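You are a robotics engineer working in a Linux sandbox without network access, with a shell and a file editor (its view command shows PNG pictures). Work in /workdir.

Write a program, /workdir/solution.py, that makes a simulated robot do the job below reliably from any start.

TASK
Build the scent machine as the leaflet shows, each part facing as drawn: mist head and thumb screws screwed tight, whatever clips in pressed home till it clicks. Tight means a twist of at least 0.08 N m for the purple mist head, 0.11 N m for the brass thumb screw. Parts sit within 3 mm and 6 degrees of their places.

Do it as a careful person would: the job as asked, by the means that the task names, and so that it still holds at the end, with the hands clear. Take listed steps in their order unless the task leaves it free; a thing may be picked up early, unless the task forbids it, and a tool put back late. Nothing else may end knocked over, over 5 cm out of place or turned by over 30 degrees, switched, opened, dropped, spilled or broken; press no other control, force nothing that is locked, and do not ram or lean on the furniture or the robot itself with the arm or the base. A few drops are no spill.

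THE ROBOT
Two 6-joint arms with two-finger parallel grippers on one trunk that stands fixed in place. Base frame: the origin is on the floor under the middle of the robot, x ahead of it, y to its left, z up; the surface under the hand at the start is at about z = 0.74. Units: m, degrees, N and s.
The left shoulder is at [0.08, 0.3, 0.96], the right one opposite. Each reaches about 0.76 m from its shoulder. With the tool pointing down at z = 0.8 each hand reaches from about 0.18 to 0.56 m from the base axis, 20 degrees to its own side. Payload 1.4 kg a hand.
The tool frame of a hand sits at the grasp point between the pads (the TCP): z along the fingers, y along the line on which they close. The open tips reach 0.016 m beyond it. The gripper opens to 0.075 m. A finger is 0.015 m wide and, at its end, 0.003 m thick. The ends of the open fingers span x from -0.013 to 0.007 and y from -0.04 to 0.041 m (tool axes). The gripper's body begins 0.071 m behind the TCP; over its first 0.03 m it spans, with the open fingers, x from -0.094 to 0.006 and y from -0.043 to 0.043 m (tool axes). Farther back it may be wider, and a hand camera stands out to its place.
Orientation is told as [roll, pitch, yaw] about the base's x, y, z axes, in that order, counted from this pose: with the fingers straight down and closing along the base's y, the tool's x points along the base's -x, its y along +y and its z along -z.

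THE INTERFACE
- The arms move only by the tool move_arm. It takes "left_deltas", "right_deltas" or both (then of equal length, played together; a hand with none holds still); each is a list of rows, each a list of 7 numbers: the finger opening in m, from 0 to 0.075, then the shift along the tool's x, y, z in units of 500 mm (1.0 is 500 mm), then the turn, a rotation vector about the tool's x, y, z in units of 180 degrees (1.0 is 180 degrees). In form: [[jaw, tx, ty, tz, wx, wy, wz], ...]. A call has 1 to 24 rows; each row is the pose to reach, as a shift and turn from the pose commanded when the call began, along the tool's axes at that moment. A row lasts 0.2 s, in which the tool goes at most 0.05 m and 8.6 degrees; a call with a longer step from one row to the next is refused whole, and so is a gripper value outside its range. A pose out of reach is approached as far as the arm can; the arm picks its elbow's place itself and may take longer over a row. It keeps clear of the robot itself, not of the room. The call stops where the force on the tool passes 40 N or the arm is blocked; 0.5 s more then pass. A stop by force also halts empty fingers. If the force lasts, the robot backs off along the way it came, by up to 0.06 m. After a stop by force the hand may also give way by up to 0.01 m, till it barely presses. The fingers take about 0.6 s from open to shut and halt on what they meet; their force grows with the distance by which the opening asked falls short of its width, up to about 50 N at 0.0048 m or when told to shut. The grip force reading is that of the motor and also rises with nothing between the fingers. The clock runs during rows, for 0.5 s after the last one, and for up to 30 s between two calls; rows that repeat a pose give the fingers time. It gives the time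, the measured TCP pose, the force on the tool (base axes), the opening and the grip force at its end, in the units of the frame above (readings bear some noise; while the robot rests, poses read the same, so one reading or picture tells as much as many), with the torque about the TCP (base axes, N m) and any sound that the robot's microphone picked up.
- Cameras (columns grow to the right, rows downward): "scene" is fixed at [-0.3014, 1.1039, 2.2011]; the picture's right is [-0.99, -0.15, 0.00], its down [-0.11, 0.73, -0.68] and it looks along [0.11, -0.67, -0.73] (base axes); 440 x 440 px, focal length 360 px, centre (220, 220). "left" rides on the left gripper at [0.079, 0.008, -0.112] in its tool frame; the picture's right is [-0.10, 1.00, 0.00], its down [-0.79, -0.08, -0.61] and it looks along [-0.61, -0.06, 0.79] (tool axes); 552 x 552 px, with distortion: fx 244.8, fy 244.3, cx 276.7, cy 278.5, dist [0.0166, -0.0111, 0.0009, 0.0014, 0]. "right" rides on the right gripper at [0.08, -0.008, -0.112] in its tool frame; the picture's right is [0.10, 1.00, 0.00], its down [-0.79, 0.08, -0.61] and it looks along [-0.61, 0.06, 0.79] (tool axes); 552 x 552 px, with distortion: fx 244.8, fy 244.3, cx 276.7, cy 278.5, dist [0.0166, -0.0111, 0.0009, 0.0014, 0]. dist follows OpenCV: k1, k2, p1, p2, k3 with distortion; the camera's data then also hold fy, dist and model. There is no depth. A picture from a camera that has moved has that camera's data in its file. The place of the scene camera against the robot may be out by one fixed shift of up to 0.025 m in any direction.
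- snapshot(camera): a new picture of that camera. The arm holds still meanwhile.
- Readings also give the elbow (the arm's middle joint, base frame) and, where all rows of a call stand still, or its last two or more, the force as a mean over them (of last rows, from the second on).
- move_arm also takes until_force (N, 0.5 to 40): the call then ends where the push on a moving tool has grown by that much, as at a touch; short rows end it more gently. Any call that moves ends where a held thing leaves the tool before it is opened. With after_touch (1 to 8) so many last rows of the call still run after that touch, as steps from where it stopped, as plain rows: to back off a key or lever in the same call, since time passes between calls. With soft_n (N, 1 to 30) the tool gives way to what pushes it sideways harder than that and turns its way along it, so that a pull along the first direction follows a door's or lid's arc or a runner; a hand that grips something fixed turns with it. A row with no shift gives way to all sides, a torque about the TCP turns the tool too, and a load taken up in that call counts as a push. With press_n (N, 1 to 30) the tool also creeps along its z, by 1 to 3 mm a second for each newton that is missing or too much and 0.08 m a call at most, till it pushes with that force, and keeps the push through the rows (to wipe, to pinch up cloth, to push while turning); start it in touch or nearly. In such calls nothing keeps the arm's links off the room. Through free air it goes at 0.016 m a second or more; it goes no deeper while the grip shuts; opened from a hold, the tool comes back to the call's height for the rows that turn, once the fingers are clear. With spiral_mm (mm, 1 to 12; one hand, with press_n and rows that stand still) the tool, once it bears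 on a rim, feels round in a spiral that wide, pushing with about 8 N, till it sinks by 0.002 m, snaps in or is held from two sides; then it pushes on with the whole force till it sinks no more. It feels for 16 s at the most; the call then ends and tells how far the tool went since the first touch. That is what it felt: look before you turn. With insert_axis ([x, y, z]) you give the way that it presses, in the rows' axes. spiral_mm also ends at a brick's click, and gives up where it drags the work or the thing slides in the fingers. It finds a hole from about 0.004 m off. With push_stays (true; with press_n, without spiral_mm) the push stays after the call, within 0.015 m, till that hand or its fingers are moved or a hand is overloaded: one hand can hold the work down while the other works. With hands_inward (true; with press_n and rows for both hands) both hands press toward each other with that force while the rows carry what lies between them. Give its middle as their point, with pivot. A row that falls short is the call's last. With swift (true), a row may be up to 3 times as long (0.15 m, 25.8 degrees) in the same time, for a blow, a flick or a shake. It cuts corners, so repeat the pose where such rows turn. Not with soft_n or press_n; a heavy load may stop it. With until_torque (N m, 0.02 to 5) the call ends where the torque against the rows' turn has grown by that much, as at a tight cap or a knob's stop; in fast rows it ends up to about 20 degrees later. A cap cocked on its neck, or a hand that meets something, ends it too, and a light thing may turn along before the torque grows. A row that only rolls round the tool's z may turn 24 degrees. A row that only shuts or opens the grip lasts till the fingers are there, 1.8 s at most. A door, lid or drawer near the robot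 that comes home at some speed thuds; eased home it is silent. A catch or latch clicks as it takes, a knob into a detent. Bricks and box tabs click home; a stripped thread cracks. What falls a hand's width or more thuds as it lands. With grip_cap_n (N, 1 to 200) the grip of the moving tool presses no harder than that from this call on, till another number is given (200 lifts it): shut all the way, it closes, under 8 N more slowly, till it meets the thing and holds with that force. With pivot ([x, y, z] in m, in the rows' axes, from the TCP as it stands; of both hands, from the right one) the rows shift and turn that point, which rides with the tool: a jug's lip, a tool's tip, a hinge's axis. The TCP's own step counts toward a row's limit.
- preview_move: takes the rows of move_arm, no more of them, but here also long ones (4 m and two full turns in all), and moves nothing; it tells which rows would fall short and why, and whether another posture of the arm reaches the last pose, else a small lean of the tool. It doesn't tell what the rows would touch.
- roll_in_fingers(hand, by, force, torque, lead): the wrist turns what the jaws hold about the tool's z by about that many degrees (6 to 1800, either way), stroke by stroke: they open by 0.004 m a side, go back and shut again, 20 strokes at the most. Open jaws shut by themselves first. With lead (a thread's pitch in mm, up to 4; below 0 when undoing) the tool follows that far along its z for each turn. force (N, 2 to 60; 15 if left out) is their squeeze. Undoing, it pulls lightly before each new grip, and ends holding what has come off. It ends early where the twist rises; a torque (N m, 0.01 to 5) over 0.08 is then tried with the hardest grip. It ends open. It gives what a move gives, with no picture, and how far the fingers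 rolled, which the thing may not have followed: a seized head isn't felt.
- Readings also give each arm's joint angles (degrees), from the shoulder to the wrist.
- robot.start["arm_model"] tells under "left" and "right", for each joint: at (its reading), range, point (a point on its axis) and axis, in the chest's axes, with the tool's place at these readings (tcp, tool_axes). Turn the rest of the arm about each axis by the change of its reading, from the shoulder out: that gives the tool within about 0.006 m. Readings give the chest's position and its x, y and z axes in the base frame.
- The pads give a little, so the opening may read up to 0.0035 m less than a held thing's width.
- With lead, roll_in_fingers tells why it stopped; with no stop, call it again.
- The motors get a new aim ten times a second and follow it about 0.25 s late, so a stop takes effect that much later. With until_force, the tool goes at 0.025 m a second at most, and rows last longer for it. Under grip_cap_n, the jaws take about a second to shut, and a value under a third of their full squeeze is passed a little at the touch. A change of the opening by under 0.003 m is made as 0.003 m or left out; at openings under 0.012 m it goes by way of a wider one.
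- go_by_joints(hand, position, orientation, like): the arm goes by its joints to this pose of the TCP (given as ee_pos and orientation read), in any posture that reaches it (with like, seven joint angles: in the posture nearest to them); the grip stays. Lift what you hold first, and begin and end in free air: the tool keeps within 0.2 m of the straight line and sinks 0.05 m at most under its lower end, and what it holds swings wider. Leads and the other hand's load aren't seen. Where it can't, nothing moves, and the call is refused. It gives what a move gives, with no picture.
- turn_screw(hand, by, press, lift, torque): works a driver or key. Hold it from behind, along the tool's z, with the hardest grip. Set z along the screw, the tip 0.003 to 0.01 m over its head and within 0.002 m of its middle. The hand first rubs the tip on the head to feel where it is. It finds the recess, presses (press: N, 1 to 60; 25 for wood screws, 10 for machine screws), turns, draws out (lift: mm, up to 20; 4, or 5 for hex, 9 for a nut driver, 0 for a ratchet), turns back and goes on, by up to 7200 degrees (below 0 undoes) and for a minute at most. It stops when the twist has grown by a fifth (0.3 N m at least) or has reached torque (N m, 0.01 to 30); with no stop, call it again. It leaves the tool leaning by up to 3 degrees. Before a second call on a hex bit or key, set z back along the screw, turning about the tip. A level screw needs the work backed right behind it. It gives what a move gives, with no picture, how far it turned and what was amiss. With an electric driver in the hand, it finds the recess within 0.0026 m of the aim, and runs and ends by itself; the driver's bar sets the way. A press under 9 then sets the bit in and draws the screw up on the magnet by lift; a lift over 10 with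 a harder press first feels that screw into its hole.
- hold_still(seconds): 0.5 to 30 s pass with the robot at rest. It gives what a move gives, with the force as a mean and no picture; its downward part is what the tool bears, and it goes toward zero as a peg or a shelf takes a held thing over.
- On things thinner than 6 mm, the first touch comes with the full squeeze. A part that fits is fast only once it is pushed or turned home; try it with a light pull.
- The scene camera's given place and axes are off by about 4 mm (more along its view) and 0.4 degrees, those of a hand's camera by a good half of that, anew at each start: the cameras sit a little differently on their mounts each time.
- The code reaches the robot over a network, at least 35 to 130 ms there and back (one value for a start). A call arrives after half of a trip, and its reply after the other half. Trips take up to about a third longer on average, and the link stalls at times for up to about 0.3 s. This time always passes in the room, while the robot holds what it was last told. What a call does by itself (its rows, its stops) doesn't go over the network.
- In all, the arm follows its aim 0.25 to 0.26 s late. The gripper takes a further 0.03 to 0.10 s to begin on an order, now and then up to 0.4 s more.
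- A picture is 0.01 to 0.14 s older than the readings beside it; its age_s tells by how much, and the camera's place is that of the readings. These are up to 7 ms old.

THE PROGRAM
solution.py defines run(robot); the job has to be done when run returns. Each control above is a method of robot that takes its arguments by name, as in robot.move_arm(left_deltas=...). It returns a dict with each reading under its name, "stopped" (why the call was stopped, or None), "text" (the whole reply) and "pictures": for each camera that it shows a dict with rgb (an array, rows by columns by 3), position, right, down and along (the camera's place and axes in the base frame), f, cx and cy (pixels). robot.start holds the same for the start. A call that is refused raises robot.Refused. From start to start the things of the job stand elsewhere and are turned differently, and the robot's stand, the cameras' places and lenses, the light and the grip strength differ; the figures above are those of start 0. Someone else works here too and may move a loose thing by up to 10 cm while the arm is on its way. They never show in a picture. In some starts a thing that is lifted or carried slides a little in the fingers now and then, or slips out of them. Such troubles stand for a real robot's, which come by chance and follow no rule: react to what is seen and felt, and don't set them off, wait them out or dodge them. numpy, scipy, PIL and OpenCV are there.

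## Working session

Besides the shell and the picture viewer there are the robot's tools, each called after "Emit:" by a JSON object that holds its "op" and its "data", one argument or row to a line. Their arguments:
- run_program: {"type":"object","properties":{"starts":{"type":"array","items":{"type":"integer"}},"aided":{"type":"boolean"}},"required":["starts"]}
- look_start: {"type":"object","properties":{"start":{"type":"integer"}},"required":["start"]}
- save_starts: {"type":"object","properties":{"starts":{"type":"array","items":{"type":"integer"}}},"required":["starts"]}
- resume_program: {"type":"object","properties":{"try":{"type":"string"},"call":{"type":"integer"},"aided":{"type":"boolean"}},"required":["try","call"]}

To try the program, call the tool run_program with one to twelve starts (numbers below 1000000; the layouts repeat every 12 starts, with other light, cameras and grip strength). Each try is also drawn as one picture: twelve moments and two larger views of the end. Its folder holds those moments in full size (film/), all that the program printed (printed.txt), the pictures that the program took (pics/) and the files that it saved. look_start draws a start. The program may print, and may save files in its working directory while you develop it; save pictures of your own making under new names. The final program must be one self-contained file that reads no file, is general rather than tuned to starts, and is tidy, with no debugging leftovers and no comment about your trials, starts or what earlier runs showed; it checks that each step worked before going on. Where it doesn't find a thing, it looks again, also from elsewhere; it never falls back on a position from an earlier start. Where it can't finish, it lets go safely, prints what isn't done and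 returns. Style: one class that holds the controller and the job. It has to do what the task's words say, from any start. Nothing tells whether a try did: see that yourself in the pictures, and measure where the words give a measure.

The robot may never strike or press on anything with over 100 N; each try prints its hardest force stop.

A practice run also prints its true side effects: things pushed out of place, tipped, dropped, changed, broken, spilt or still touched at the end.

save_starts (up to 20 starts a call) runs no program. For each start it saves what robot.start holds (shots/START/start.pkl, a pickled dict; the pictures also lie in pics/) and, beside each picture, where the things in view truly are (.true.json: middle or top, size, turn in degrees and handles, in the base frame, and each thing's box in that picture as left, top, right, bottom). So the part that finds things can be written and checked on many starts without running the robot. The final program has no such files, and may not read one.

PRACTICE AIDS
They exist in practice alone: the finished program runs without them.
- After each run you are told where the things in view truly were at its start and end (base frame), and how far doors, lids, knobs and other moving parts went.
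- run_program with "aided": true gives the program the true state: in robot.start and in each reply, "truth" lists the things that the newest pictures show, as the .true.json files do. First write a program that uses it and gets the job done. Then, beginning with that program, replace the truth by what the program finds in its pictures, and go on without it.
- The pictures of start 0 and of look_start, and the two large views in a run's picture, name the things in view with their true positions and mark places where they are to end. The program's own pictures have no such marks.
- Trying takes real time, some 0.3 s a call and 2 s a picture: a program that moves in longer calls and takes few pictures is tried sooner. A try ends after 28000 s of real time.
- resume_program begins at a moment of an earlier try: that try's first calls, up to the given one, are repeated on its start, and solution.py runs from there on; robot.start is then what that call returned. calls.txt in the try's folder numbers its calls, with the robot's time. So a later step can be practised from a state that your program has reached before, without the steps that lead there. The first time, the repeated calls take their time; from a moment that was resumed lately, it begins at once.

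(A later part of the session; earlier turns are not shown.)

View /workdir/pics/m.png

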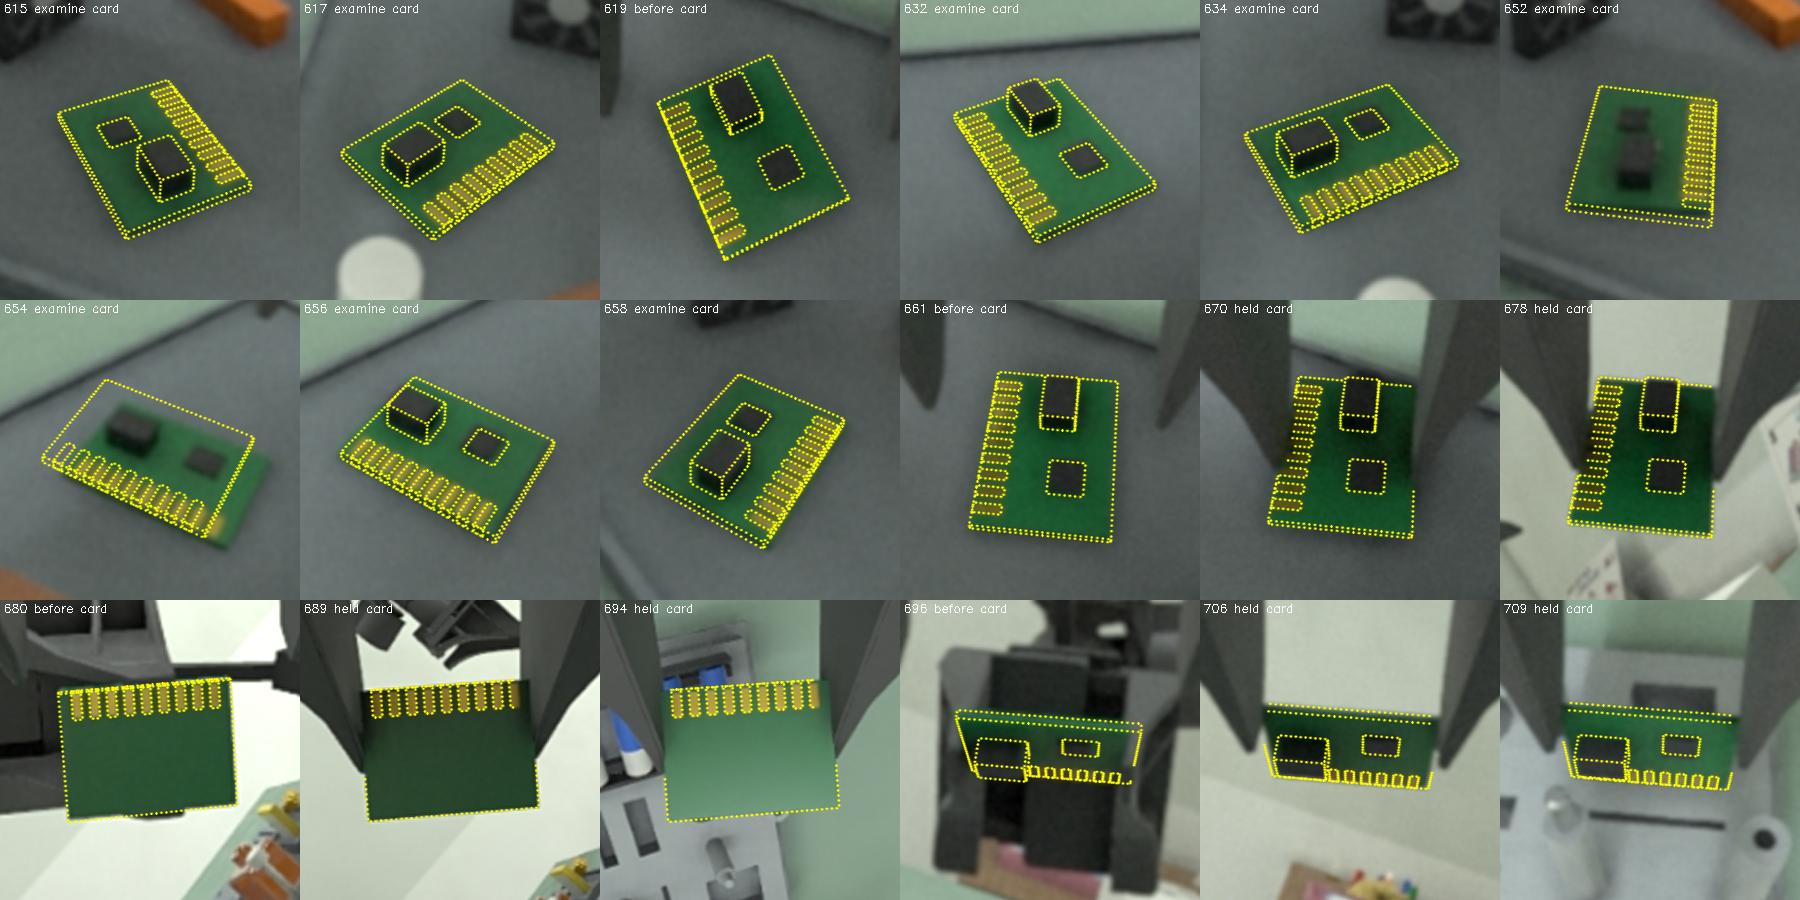

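```bash
cd /workdir; ls; wc -l src/*.py; cat src/r_job.py
```

```text
dev
pics
runs
shots
solution.py
src
src_047
src_048
src_051
start0
   292 src/a_geom.py
    97 src/b_shapes.py
   118 src/c_vision.py
   300 src/d_search.py
   122 src/e_plan.py
   112 src/f_grasp.py
    74 src/m_class.py
   280 src/n_see.py
   170 src/o_move.py
   154 src/p_survey.py
   418 src/q_handle.py
   488 src/r_job.py
  2625 total

    # ------------------------------------------------------------ fitting a part

    def plan_return(self, hand, part, first, prices, last):
        """The cheapest way to turn a part by passing it to the other hand and back: its cost, first grasp and passes."""
        grasps = grasps_of(part.kind)
        fingers = grasps.poses[:, :3, 2]
        untried = prices + 2 * (fingers @ fingers[[first.argmin(), last.argmin()]].T).max(1)
        for _ in range(16):
            away = np.add(*apart(grasps.poses, grasps.poses[untried.argmin()]))
            between = np.where(away < 12, prices, np.inf)
            back = self.plan_handover(OTHER[hand], part, grasps, between, last)
            between = np.where(np.arange(len(prices)) == (back and back.first), 0, np.inf)
            out = back and self.plan_handover(hand, part, grasps, first, between)
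            if out:
                return out.cost + back.cost + 2 * HANDOVER_PRICE, hand, out.first, [prices + away / 3, last], None
            untried[away < 25] = np.inf
        return np.inf, hand, 0, None, None

    def plan_relay(self, hand, part, first, last):
        """Ways to stand a part where the other hand can take it: for each, its cost, first grasp and spot."""
        for *spot, _ in self.free_spots(part, [370, 0], 25)[:10]:
            T = at(*spot) @ at(z=-part.shape.corners[:, 2].min()) @ ROUND
            down, up = (prices + self.offers(h, part, T, [(8, 0), (4, 0.8)], upright=3).cost
                        for h, prices in ((hand, first), (OTHER[hand], last)))
            yield down.min() + up.min() + RELAY_PRICE, hand, down.argmin(), None, T

    def plan_install(self, part, step, shake):
        """The cheapest way to get a part into its place: the hand that takes it, its grasp, and the passes.

        Each pass to the other hand is given by the prices of that hand's grasps. The passes are
        None where the part is only taken up, to be laid down, on that spot if one is given, and taken anew.
        """
        def cheapest():
            return min(plans, key=lambda plan: plan[0])

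        grasps, turns, lifts = grasps_of(part.kind), part.turns, np.unique([0, step.drop])
        prices = grasps.prices + shake * self.rng.random(len(grasps.prices))
        goals = (at(z=lifts)[:, None] @ self.chassis.T @ step.place @ turns).reshape(-1, 4, 4)
        early = np.repeat(lifts > 0, len(turns)) * (1.8 if step.pushes else 0.3)
        there = {hand: self.offers(hand, part, goals, [(4, 0), (2, 0.5)], early, 1 + 10 * step.twist, rise=step.rim + 38)
                 for hand in SIDE}
        last = {hand: prices + there[hand].cost for hand in SIDE}
        for bold in (False, True):
            here, plans = self.ways_to_take(part, bold), []
            first = {hand: prices + here[hand].cost for hand in SIDE}
            for hand in SIDE:
                direct = first[hand] + there[hand].cost
                plans.append((direct.min(), hand, direct.argmin(), [], None))
                plans.append((first[hand].min() + 20, hand, first[hand].argmin(), None, None))
            for hand in SIDE if part.kind in STUBBY and part.T[2, 2] > 0.9 else ():
                if first[hand].min() + last[OTHER[hand]].min() + RELAY_PRICE < cheapest()[0]:
                    plans += self.plan_relay(hand, part, first[hand], last[OTHER[hand]])
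            for hand in SIDE if part.kind not in HEAVY else ():
                if first[hand].min() + last[OTHER[hand]].min() + HANDOVER_PRICE < cheapest()[0]:
                    passing = self.plan_handover(hand, part, grasps, first[hand], last[OTHER[hand]])
                    if passing:
                        plans.append((passing.cost + HANDOVER_PRICE, hand, passing.first, [last[OTHER[hand]]], None))
                if first[hand].min() + last[hand].min() + 3 * HANDOVER_PRICE < cheapest()[0]:
                    plans.append(self.plan_return(hand, part, first[hand], prices, last[hand]))
            cost, hand, g, passes, spot = cheapest()
            if cost < 8:
                break
        self.note("plan", part.kind, cost, "bold" * bold, hand, passes and len(passes) if spot is None else spot[0, :2, 3], grasps.widths[g], grasps.poses[g][:3, 3], "tilts", slope(-here[hand].tool[g][:3, 2]), slope(-there[hand].tool[g][:3, 2]), "z", there[hand].pose[g][2, 3], [round(p[0], 1) for p in plans])  #DBG
        return SimpleNamespace(cost=cost, hand=hand, g=g, passes=passes, spot=spot, here=here[hand], there=there,
                               stand=self.chassis.T)

    def install(self, part, step, shake):
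        """Picks a part up, passes it from hand to hand if need be, and lowers it into its place."""
        plan = self.plan_install(part, step, shake)
        hand, g, drift = plan.hand, plan.g, np.eye(4)
        if not np.isfinite(plan.cost):
            self.drag(part)
            raise Trouble("there was no way to take the " + part.kind)
        if part is self.cover and plan.passes is not None:  # once it is held, the cover hides the chassis
            self.travel(hand, at(z=45) @ plan.there[hand].tool[g], JAW_OPEN)
            self.register(hand, 5)
            self.register(hand)
            drift = self.drift[hand]
        self.pick(hand, part, plan.here, g)
        if plan.passes is None:
            self.put_down(hand, plan.spot)
            raise Trouble("the %s has to be taken in another way" % part.kind)
        for prices in plan.passes:
            g, hand = self.hand_over(hand, part, prices), OTHER[hand]
        place = inv(plan.stand) @ plan.there[hand].pose[g]
        place[2, 3], part.turned = step.place[2, 3], 0.0
        self.seat(hand, part, step, place, plan.there[hand].jaw[g], drift)

    def seat(self, hand, part, step, place, jaw, drift):
        """Brings the held part over its place on the chassis, feels it in, pushes it home if it clips and lets go."""
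        def over(lift):
            return at(z=lift) @ self.chassis.T @ place @ inv(part.grip)

        def look(doubt):
            self.check_held(hand, self.view_from(hand) if part is self.cover else self.register(hand, doubt))

        def fits_at(lift):
            T = at(z=lift) @ self.chassis.T @ place @ part.turns @ inv(part.grip)
            return np.isfinite(self.strain(hand, T, step.rim, 0) + crowding(self.room(), T, part.width, 2))

        def come_over():
            self.travel(hand, over(step.rim + 32))
            self.drift[hand] = drift
            look(5)

        come_over()
        aside, pushes = np.zeros(2), 0
        for attempt in range(5):
            fitting = fits_at(step.drop + 3)
            if not fitting.any():
                raise Trouble("the %s cannot be put in as it is held" % part.kind)
            if not fitting[0]:
                place = place @ min(part.turns[fitting], key=lambda turn: apart(turn, np.eye(4))[1])
                come_over()
            self.steer(hand, over(step.rim + 10))
            for _ in range(2):
                look(1)
                self.settle(hand, at(*aside) @ over(step.rim + 5), 0.6, 5)
            self.true(part.kind)  #DBG
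            if step.kind == "screw":
                self.touch_beside(hand, part, step)
                self.settle(hand, at(*aside) @ over(step.rim + 4), 0.6, 5)
                self.true(part.kind)  #DBG
            grip = part.grip
            went_in = self.edge_in(hand, part, step, place) if step.tip else self.feel_in(hand, part, step)
            if went_in and pushes < step.pushes and fits_at(1)[0]:
                went_in, pushes = self.push_home(hand, part.grip[:3, 3]), pushes + 1
            if went_in and (self.clicks or self.in_line(hand, part, step, place, attempt < 3)):
                self.let_go(hand, jaw)
                return
            self.relax(hand)
            self.lift_out(hand, step.rim + 20 - self.lift_of(hand, step))
            look(4)
            # Where the rim has tipped the part in the fingers, the next try goes toward its lower side.
            tipped = step_between(self.tool(hand) @ grip, part.T)[3:5]
            aside = tipped[::-1] * [1, -1] if norm(tipped) > 4 else self.rng.normal(size=2) * (attempt > 0)
            aside = 1.2 * unit(aside)
        part.misfits = part.kind == "wheel"
        raise Trouble("the %s does not go in" % part.kind)

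    def in_line(self, hand, part, step, place, by_sight):
        """Whether the held part has gone down in its place, and not beside it or askew."""
        goal = self.chassis.T @ place
        off = step_between(goal, self.tool(hand) @ part.grip)
        if by_sight and part is not self.cover:
            view = self.view_from(hand)
            fit = self.see_held(hand, view, False)
            self.picture(view, part, fit.T, "line")  #DBG
            off = step_between(goal, fit.T) if fit.slid else off
        self.note("in line", part.kind, off)  #DBG
        return norm(off[:2]) < 6.5 and off[2] < max(step.rest, step.drop) + 7 and norm(off[3:5]) < 12

    def lift_of(self, hand, step):
        """How far the held part is above its place."""
        self.note("lift", step_between(self.chassis.T @ step.place, self.tool(hand) @ self.held[hand].grip)[:3])  #DBG
        return (self.tool(hand) @ self.held[hand].grip)[2, 3] - step.place[2, 3]

    def gauge(self, hand, part, step):
        """Corrects the grip on a part that bears on its rim, along the line of sight: the camera judges distance worst."""
        sight = unit(self.mount[hand][:3, 3] - part.grip[:3, 3])
        error = np.clip(step.rim - self.lift_of(hand, step), -5, 5) * (self.tool(hand)[2, :3] @ sight)
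        part.grip, part.gripped = (at(*error * sight) @ grip for grip in (part.grip, part.gripped))

    def touch_beside(self, hand, part, step):
        """Touches the cover beside a hole with the held part, to learn at what height the hole begins."""
        start = at(*9 * unit((self.chassis.T - part.T)[:2, 3])) @ self.tool(hand)
        self.steer(hand, start)
        self.touch_down(hand)
        self.gauge(hand, part, step)
        self.drift[hand] = at(z=step.rim - self.lift_of(hand, step)) @ self.drift[hand]
        self.relax(hand)
        self.slide(hand, at(z=6) @ self.tool(hand), 3.0)

    def feel_in(self, hand, part, step):
        """Lowers the held part onto its peg or into its hole, feeling round if need be; tells whether it went in."""
        low = max(step.rest, step.drop)
        for _ in range(3):
            self.touch_down(hand)
            self.bear_down(hand, self.tool(hand), 7, part.grip[:3, 3])
            if self.clicks or self.lift_of(hand, step) < step.rest + 0.2 * min(step.rim - step.rest, 13):
                return True
            down = -self.tool(hand)[2, :3]
            self.send(hand, np.array([self.aim[hand]] * 6), press_n=7, spiral_mm=6, insert_axis=down.tolist())
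            sank, lift = self.reading["stopped"], self.lift_of(hand, step)
            self.relax(hand)
            if not sank or lift < low + 5:
                return lift < low + (5 if sank else 0.3 * min(step.rim - low, 13))
        return False

    def edge_in(self, hand, part, step, place):
        """Lowers the held part into its pocket, one end first where it meets the rim; tells whether it went in."""
        low = max(step.rest, step.drop) + 2 * (part is self.cover)
        self.touch_down(hand)
        lift = self.lift_of(hand, step)
        if self.clicks or lift < low + 0.25 * min(step.rim - low, 13):
            return True
        if part is not self.cover:
            self.gauge(hand, part, step)
        for _ in range(3):
            before = self.lift_of(hand, step)
            self.dip_and_slide(hand, part, place, step.tip)
            self.touch_down(hand)
            lift = self.lift_of(hand, step)
            if self.clicks or lift < low + 4.5 or lift > before - 5:
                break
        return self.clicks or lift < low + 4.5

    def dip_and_slide(self, hand, part, place, tip):
        """Tips the held part, sweeps its low end sideways till that dips in, slides it up to the end and levels it."""
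        def end_at(side):
            corners = apply(place, part.shape.corners)
            return at(side * (side * corners[:, 0]).max(), place[1, 3], corners[:, 2].min())

        def poses(side, along, across, swivel, tip, lift=0.0):
            end, middle = end_at(side), at(*place[:3, 3])
            lift += (self.tool(hand) @ part.grip @ inv(place) @ end - end)[2, 3]
            return (self.chassis.T @ at(inward * side * along, across, lift) @ end @ about("y", side * tip) @ inv(end)
                    @ middle @ about("z", swivel) @ inv(middle) @ place @ inv(part.grip))

        def price(side):
            T = poses(side, np.array([-short, 2]), 0, 0, tip)
            hemmed_in = np.minimum(crowding(self.room(), T, part.width), 4)
            return (self.strain(hand, T, 10, 0) + hemmed_in).max() + 1.5 * self.rng.random()

        def wave(count, rows):
            return np.sin(2 * np.pi * count * np.arange(1, rows + 1) / rows)

        inward, short = (-1, 6) if part is self.cover else (1, 4.5)
        side = min((-1, 1), key=price)
        point = (part.grip @ inv(place) @ end_at(side))[:3, 3]
        start = poses(side, -short, 0, 0, tip, 5)
        self.slide(hand, at(z=5) @ self.tool(hand), 4.0)
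        self.steer(hand, start, 3.0)
        self.settle(hand, start, 1.0, 2)
        self.touch_down(hand)
        self.note("dip", side, step_between(self.chassis.T @ place, self.tool(hand) @ part.grip))  #DBG
        for along, across, swivel, tips in (
                (-short, wave(1.5, 47) * np.linspace(short + 6, short, 47), 0, tip),
                (np.linspace(-short, 9, 23), 3 * wave(3, 23), 1.5 * wave(2, 23), tip),
                (np.linspace(9, 3, 16), 2 * wave(1, 16), wave(2, 16), np.linspace(tip, 0, 16))):
            self.lean(hand, poses(side, along, across, swivel, tips), 4, point)
            self.note("slid", step_between(self.chassis.T @ place, self.tool(hand) @ part.grip))  #DBG
        self.relax(hand)

    def push_home(self, hand, point):
        """Pushes down ever harder till there is a click, unless the tool slides off; tells whether it clicked."""
        start = self.tool(hand)
        for force in (13, 19, 25, 31):
            if self.clicks or apart(start, self.tool(hand))[0] > 14:
                break
            try:
                self.bear_down(hand, start, force, point)
            except Trouble:  # the robot ends a push that it takes for a collision
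                self.relax(hand)
                break
        return self.clicks > 0

    def is_in(self, part, step):
        """Looks from two sides whether a part sits in its place, and notes it if so."""
        part.place = None
        if part.T is None or norm((part.T - self.chassis.T @ step.place)[:2, 3]) > 15:
            return False
        places = step.place @ SYMMETRY[part.kind]
        place = places[apart(self.chassis.T @ places, part.T)[1].argmin()]
        hand, views = min(SIDE, key=self.parked.get), []
        for _ in range(2):
            T = self.viewpoint(hand, (self.chassis.T @ place)[:3, 3] + [0, 0, 6 + 45 * (part is self.cover)], views, 140, part)
            if T is not None:
                self.travel(hand, T, JAW_OPEN)
            before = self.chassis.T
            view = self.view_from(hand) if part is self.cover else self.register(hand, 3)
            for earlier in views:
                earlier.T = self.chassis.T @ inv(before) @ earlier.T
            views.append(view)
        goal = self.chassis.T @ place
        fits = [self.judge(part, views, at(z=lift) @ goal, spread([1.5, 1.5, 2.5], 3))
                for lift in np.arange(0, min(step.rim, 16) + 1, 3.5)]
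        if part is not self.cover:
            for tip in (12, 0), (-12, 0), (0, 12), (0, -12):
                fits.append(self.judge(part, views, nudged(goal, [0, 0, 5, *tip, 0]), spread(3, 5)))
                fits[-1].merit -= 0.04
            fits.append(self.refit(part, views, at(z=4) @ goal, spread(3, 8)))
            fits[-1].merit -= 0.04
        fit = max(fits, key=lambda fit: fit.merit)
        off, part.T = step_between(goal, fit.T), fit.T
        if len(part.turns) > 8:
            axis = goal[:3, 0 if part.kind == "cell" else 2]
            off[3:] -= axis * (axis @ off[3:])
        self.note("is_in", part.kind, fit.merit, fit.support, off)  #DBG
        self.true(part.kind)  #DBG
        for view in views: self.picture(view, part, fit.T, "in")  #DBG
        shift, turn, lift = (6, 2, 8) if part is self.cover else (3, 7, step.rest + 2.5)
        if fit.merit > 0.5 and norm(off[:2]) < shift and norm(off[3:]) < turn and off[2] < lift:
            part.T, part.place, part.lift = goal, place, off[2]
        return part.place is not None

    def point_at(self, part, T):
        """Brings a hand's shut fingertips over the origin of T, on top of a part; gives it and its pose from T."""
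        yaw, pitch = (a.ravel() for a in np.meshgrid(np.arange(0, 360, 15), (0, 15, 30, -15)))
        poses = about("z", yaw) @ about("y", -pitch) @ DOWN @ at(np.where(pitch > 0, 3, -1), 0, -16)
        T, across = T @ poses, 2 * np.abs(poses[:, 0, 0]) * (part.kind in ("cell", "card"))
        price = crowding(self.room(part), at(z=1) @ T, 0) + across + np.abs(pitch) / 20 + 0.3 * self.rng.random(len(T))
        cost = {hand: price + self.strain(hand, T) + self.parked[hand]
                + np.abs(self.reach(hand, T)[0] - self.joints(hand)).max(1) / 200 for hand in SIDE}
        hand = min(SIDE, key=lambda hand: cost[hand].min())
        if not np.isfinite(cost[hand].min()):
            raise Trouble("the fingertips cannot get at the " + part.kind)
        self.set_jaw(hand, 0, grip_cap_n=15)
        self.travel(hand, at(z=25) @ T[cost[hand].argmin()])
        return hand, poses[cost[hand].argmin()]

    def drag(self, part):
        """Draws a part that cannot be taken where it lies toward the open, with the fingertips on top of it."""
        points = apply(part.T, hull_points(part.kind))
        ways = np.linspace(0, 35, 16)[:, None, None] * ROUND[:, :3, 0]
        room = distance_transform_edt(self.table & (self.room(part)[1] < points[:, 2].min() + 4))
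        ends = points + ways[:, :, None]
        gain = np.minimum(height(room, ends), 30) - norm(ends[..., :2] - [420, 0], axis=-1) / 4
        top = at(*part.T[:2, 3], height(widened(relief_of([part]), 3), part.T[:3, 3]))
        hand, pose = self.point_at(part, top)
        self.look(hand, part)
        self.settle(hand, at(z=5) @ top @ pose, 1.0, 4)
        self.touch_down(hand)
        way = at(*ways[:, gain.mean((0, 2)).argmax()].T)
        self.lean(hand, way @ self.tool(hand), 3, np.array([0, 0, 16.0]))
        part.T = way[-3] @ part.T
        self.relax(hand)
        self.slide(hand, at(z=30) @ self.tool(hand))

    def press(self, part):
        """Presses a part home with the shut fingertips, till it clicks."""
        top = at(*part.place[:2, 3], apply(part.place, part.shape.corners)[:, 2].max() + max(part.lift, 0))
        hand, pose = self.point_at(part, self.chassis.T @ top)
        pose = top @ pose
        self.register(hand, 4)
        self.steer(hand, at(z=9) @ self.chassis.T @ pose)
        self.register(hand)
        self.settle(hand, at(z=5) @ self.chassis.T @ pose, 0.8, 5)
        self.touch_down(hand)
        self.note("touched", step_between(self.chassis.T @ pose, self.tool(hand)))  #DBG
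        if (self.tool(hand) - self.chassis.T @ pose)[2, 3] > -12:
            self.push_home(hand, np.array([0, 0, 16.0]))
        self.relax(hand)
        self.slide(hand, at(z=25) @ self.tool(hand))
        if not self.clicks:
            raise Trouble("the %s did not click" % part.kind)

    def twist(self, hand, part, angles, torque):
        """Turns a gripped part clockwise through these angles; tells whether that much torque stopped it."""
        self.relax(hand)
        start = self.tool(hand)
        axis = at(*apply(start, np.array([[PAD, 0, 12]]))[0])
        poses = at(z=-np.minimum(angles / 7.5, 4)) @ axis @ about("z", -angles) @ inv(axis) @ start
        self.send(hand, self.command(hand, poses), until_torque=torque)
        stopped = "torque" in (self.reading["stopped"] or "")
        part.turned += apart(start, self.tool(hand))[1]
        self.note("turned", apart(start, self.tool(hand))[1], self.tool(hand)[2, 3] - part.T[2, 3], self.reading[hand + "_torque"])  #DBG
        self.relax(hand)
        return stopped

    def tighten(self, part, step):
        """Screws a part in, half a turn at a time, till it holds more than its twist in two grips running.

        Far from the shoulder, the hand leans. A part that is all the way down, and still lets the
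        hand go round, slips in the fingers, which takes more than its twist too.
        """
        def arc(hand, lean):
            T = at(*part.T[:3, 3] + [0, 0, z - 12]) @ about("z", -np.arange(0, 720, 7.5)) @ DOWN
            T = T @ about("y", -lean) @ at(-PAD, 0, -12)
            q, spare = self.reach(hand, T)
            runs = np.array([np.cumprod(spare[k:k + 24] > 5).sum() for k in range(48)])
            k = np.argmax(runs - np.abs(SIDE[hand] * q[:48, 5] - 88) / 1000)
            return T[k:k + runs[k]], runs[k] - lean / 3 + np.min(spare[k:k + max(runs[k], 1)], initial=16) / 4

        z, width, force = KNURLS[part.kind]
        hand, lean = max(product(SIDE, (0, 6, 12)), key=lambda way: arc(*way)[1])
        T, stopped, firm = arc(hand, lean)[0], False, 0
        self.note("arc", hand, lean, len(T), [round(arc(hand, a)[1], 1) for a in (0, 6, 12)])  #DBG
        if len(T) < 7:
            raise Trouble("the %s is too far off to be turned" % part.kind)
        self.travel(hand, at(z=25) @ T[0], width + 14)
        self.register(hand, 5)
        for _ in range(int(step.thread / 7.5 / (len(T) - 1)) + 10):
            self.register(hand)
            T, to_go = arc(hand, lean)[0], step.thread - part.turned
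            if len(T) < 6:
                break
            self.steer(hand, T[0], 3)
            self.settle(hand, T[0], 1.0)
            self.shut(hand, part, width, force)
            # The joints' friction may stop a brisk stroke, so only slow ones count as a test.
            slow = stopped or -70 < to_go < 35
            angles = np.arange(1, 25) * 1.5 if slow else np.arange(1, len(T)) * 7.5
            angles = angles[slow | (to_go < 0) | (angles < to_go - 15)]
            stopped = self.twist(hand, part, angles, (1.8 if slow else 1.15) * step.twist)
            firm = firm + 1 if slow and stopped else 0
            self.set_jaw(hand, width + 14)
            if firm == 2 or part.turned > step.thread + 400:
                break
            self.play(hand, self.command(hand, at(z=3) @ T[apart(T, self.tool(hand))[1].argmin()::-1]))
        self.slide(hand, at(z=30) @ self.tool(hand))
        beyond = part.turned - step.thread
        if not (self.is_in(part, step) and part.lift < (2 if beyond > -60 else 0.3) and (firm == 2 or beyond > 400)):
            raise Trouble("the %s is not tight" % part.kind)

    # ------------------------------------------------------------ the job

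    def next_part(self, kind):
        """A loose part of this kind, freshly located; of several, the least tried, and then the highest."""
        if kind == "cover":
            self.locate_large(self.cover)
            return self.cover
        loose = [part for part in self.parts if part.kind == kind and part.place is None]
        part = min(loose, key=lambda part: (np.inf, 0) if part.T is None else (
            len(part.tries) * (beside_chassis(self.chassis.T, part) > 0), -part.T[2, 3]))
        self.locate(part)
        if kind in ("strap", "wheel") and part.misfits:  # these go on one way up only
            part.T, part.misfits = part.T @ OVER[1], 0
        part.tries.append(part.T)
        return part

    def complete(self, step):
        """Carries out one step of the leaflet, starting over from what is seen whenever something goes wrong."""
        part, presses = None, 0
        for attempt in range(24):
            try:
                if attempt:
                    self.recover()
                if part and self.is_in(part, step) and presses > 1 and (part.lift > 2 or step.kind == "strap"):
                    part.place, part.misfits = None, part.lift <= 2
                if part is None or part.place is None:
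                    part, presses = self.next_part(step.kind), 0
                    self.install(part, step, 0.4 * min(attempt, 6))
                    if not self.is_in(part, step):
                        raise Trouble("the %s does not sit in its place" % step.kind)
                if step.clips and not self.clicks:
                    presses += 1
                    self.press(part)
                if step.twist:
                    self.tighten(part, step)
                return
            except MISHAPS as trouble:
                self.note("TROUBLE", trouble, "" if isinstance(trouble, Trouble) else "EXC " + __import__("traceback").format_exc()[-700:])  #DBG
                print("Starting over, since %s." % trouble)
        raise Trouble("the %s could not be fitted" % step.kind)

    def prepare(self):
        """Takes stock and, if it can, brings the chassis within easy reach."""
        self.take_stock()
        for attempt in range(3):
            try:
                if attempt:
                    self.recover()
                return self.bring_chassis()
            except MISHAPS as trouble:
                self.note("TROUBLE", trouble)  #DBG
                print("Starting over, since %s." % trouble)
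        self.recover()

    def stand_clear(self):
        """Takes both hands away from the work, empty."""
        for attempt in range(3):
            try:
                if attempt or any(self.held.values()):
                    self.machine_known = True
                    self.recover()
                for hand in sorted(SIDE, key=self.parked.get):
                    self.park(hand)
                return
            except MISHAPS as trouble:
                print("Standing clear again, since %s." % trouble)

    def build(self):
        todo = list(STEPS)
        try:
            self.prepare()
            while todo:
                self.complete(todo[0])
                todo.pop(0)
            print("The scent machine is built.")
        except MISHAPS as trouble:
            print("Giving up, since %s. Not done: %s." % (trouble, ", ".join(step.kind for step in todo)))
        self.stand_clear()


def run(robot):
    ScentMachineBuilder(robot).build()
```

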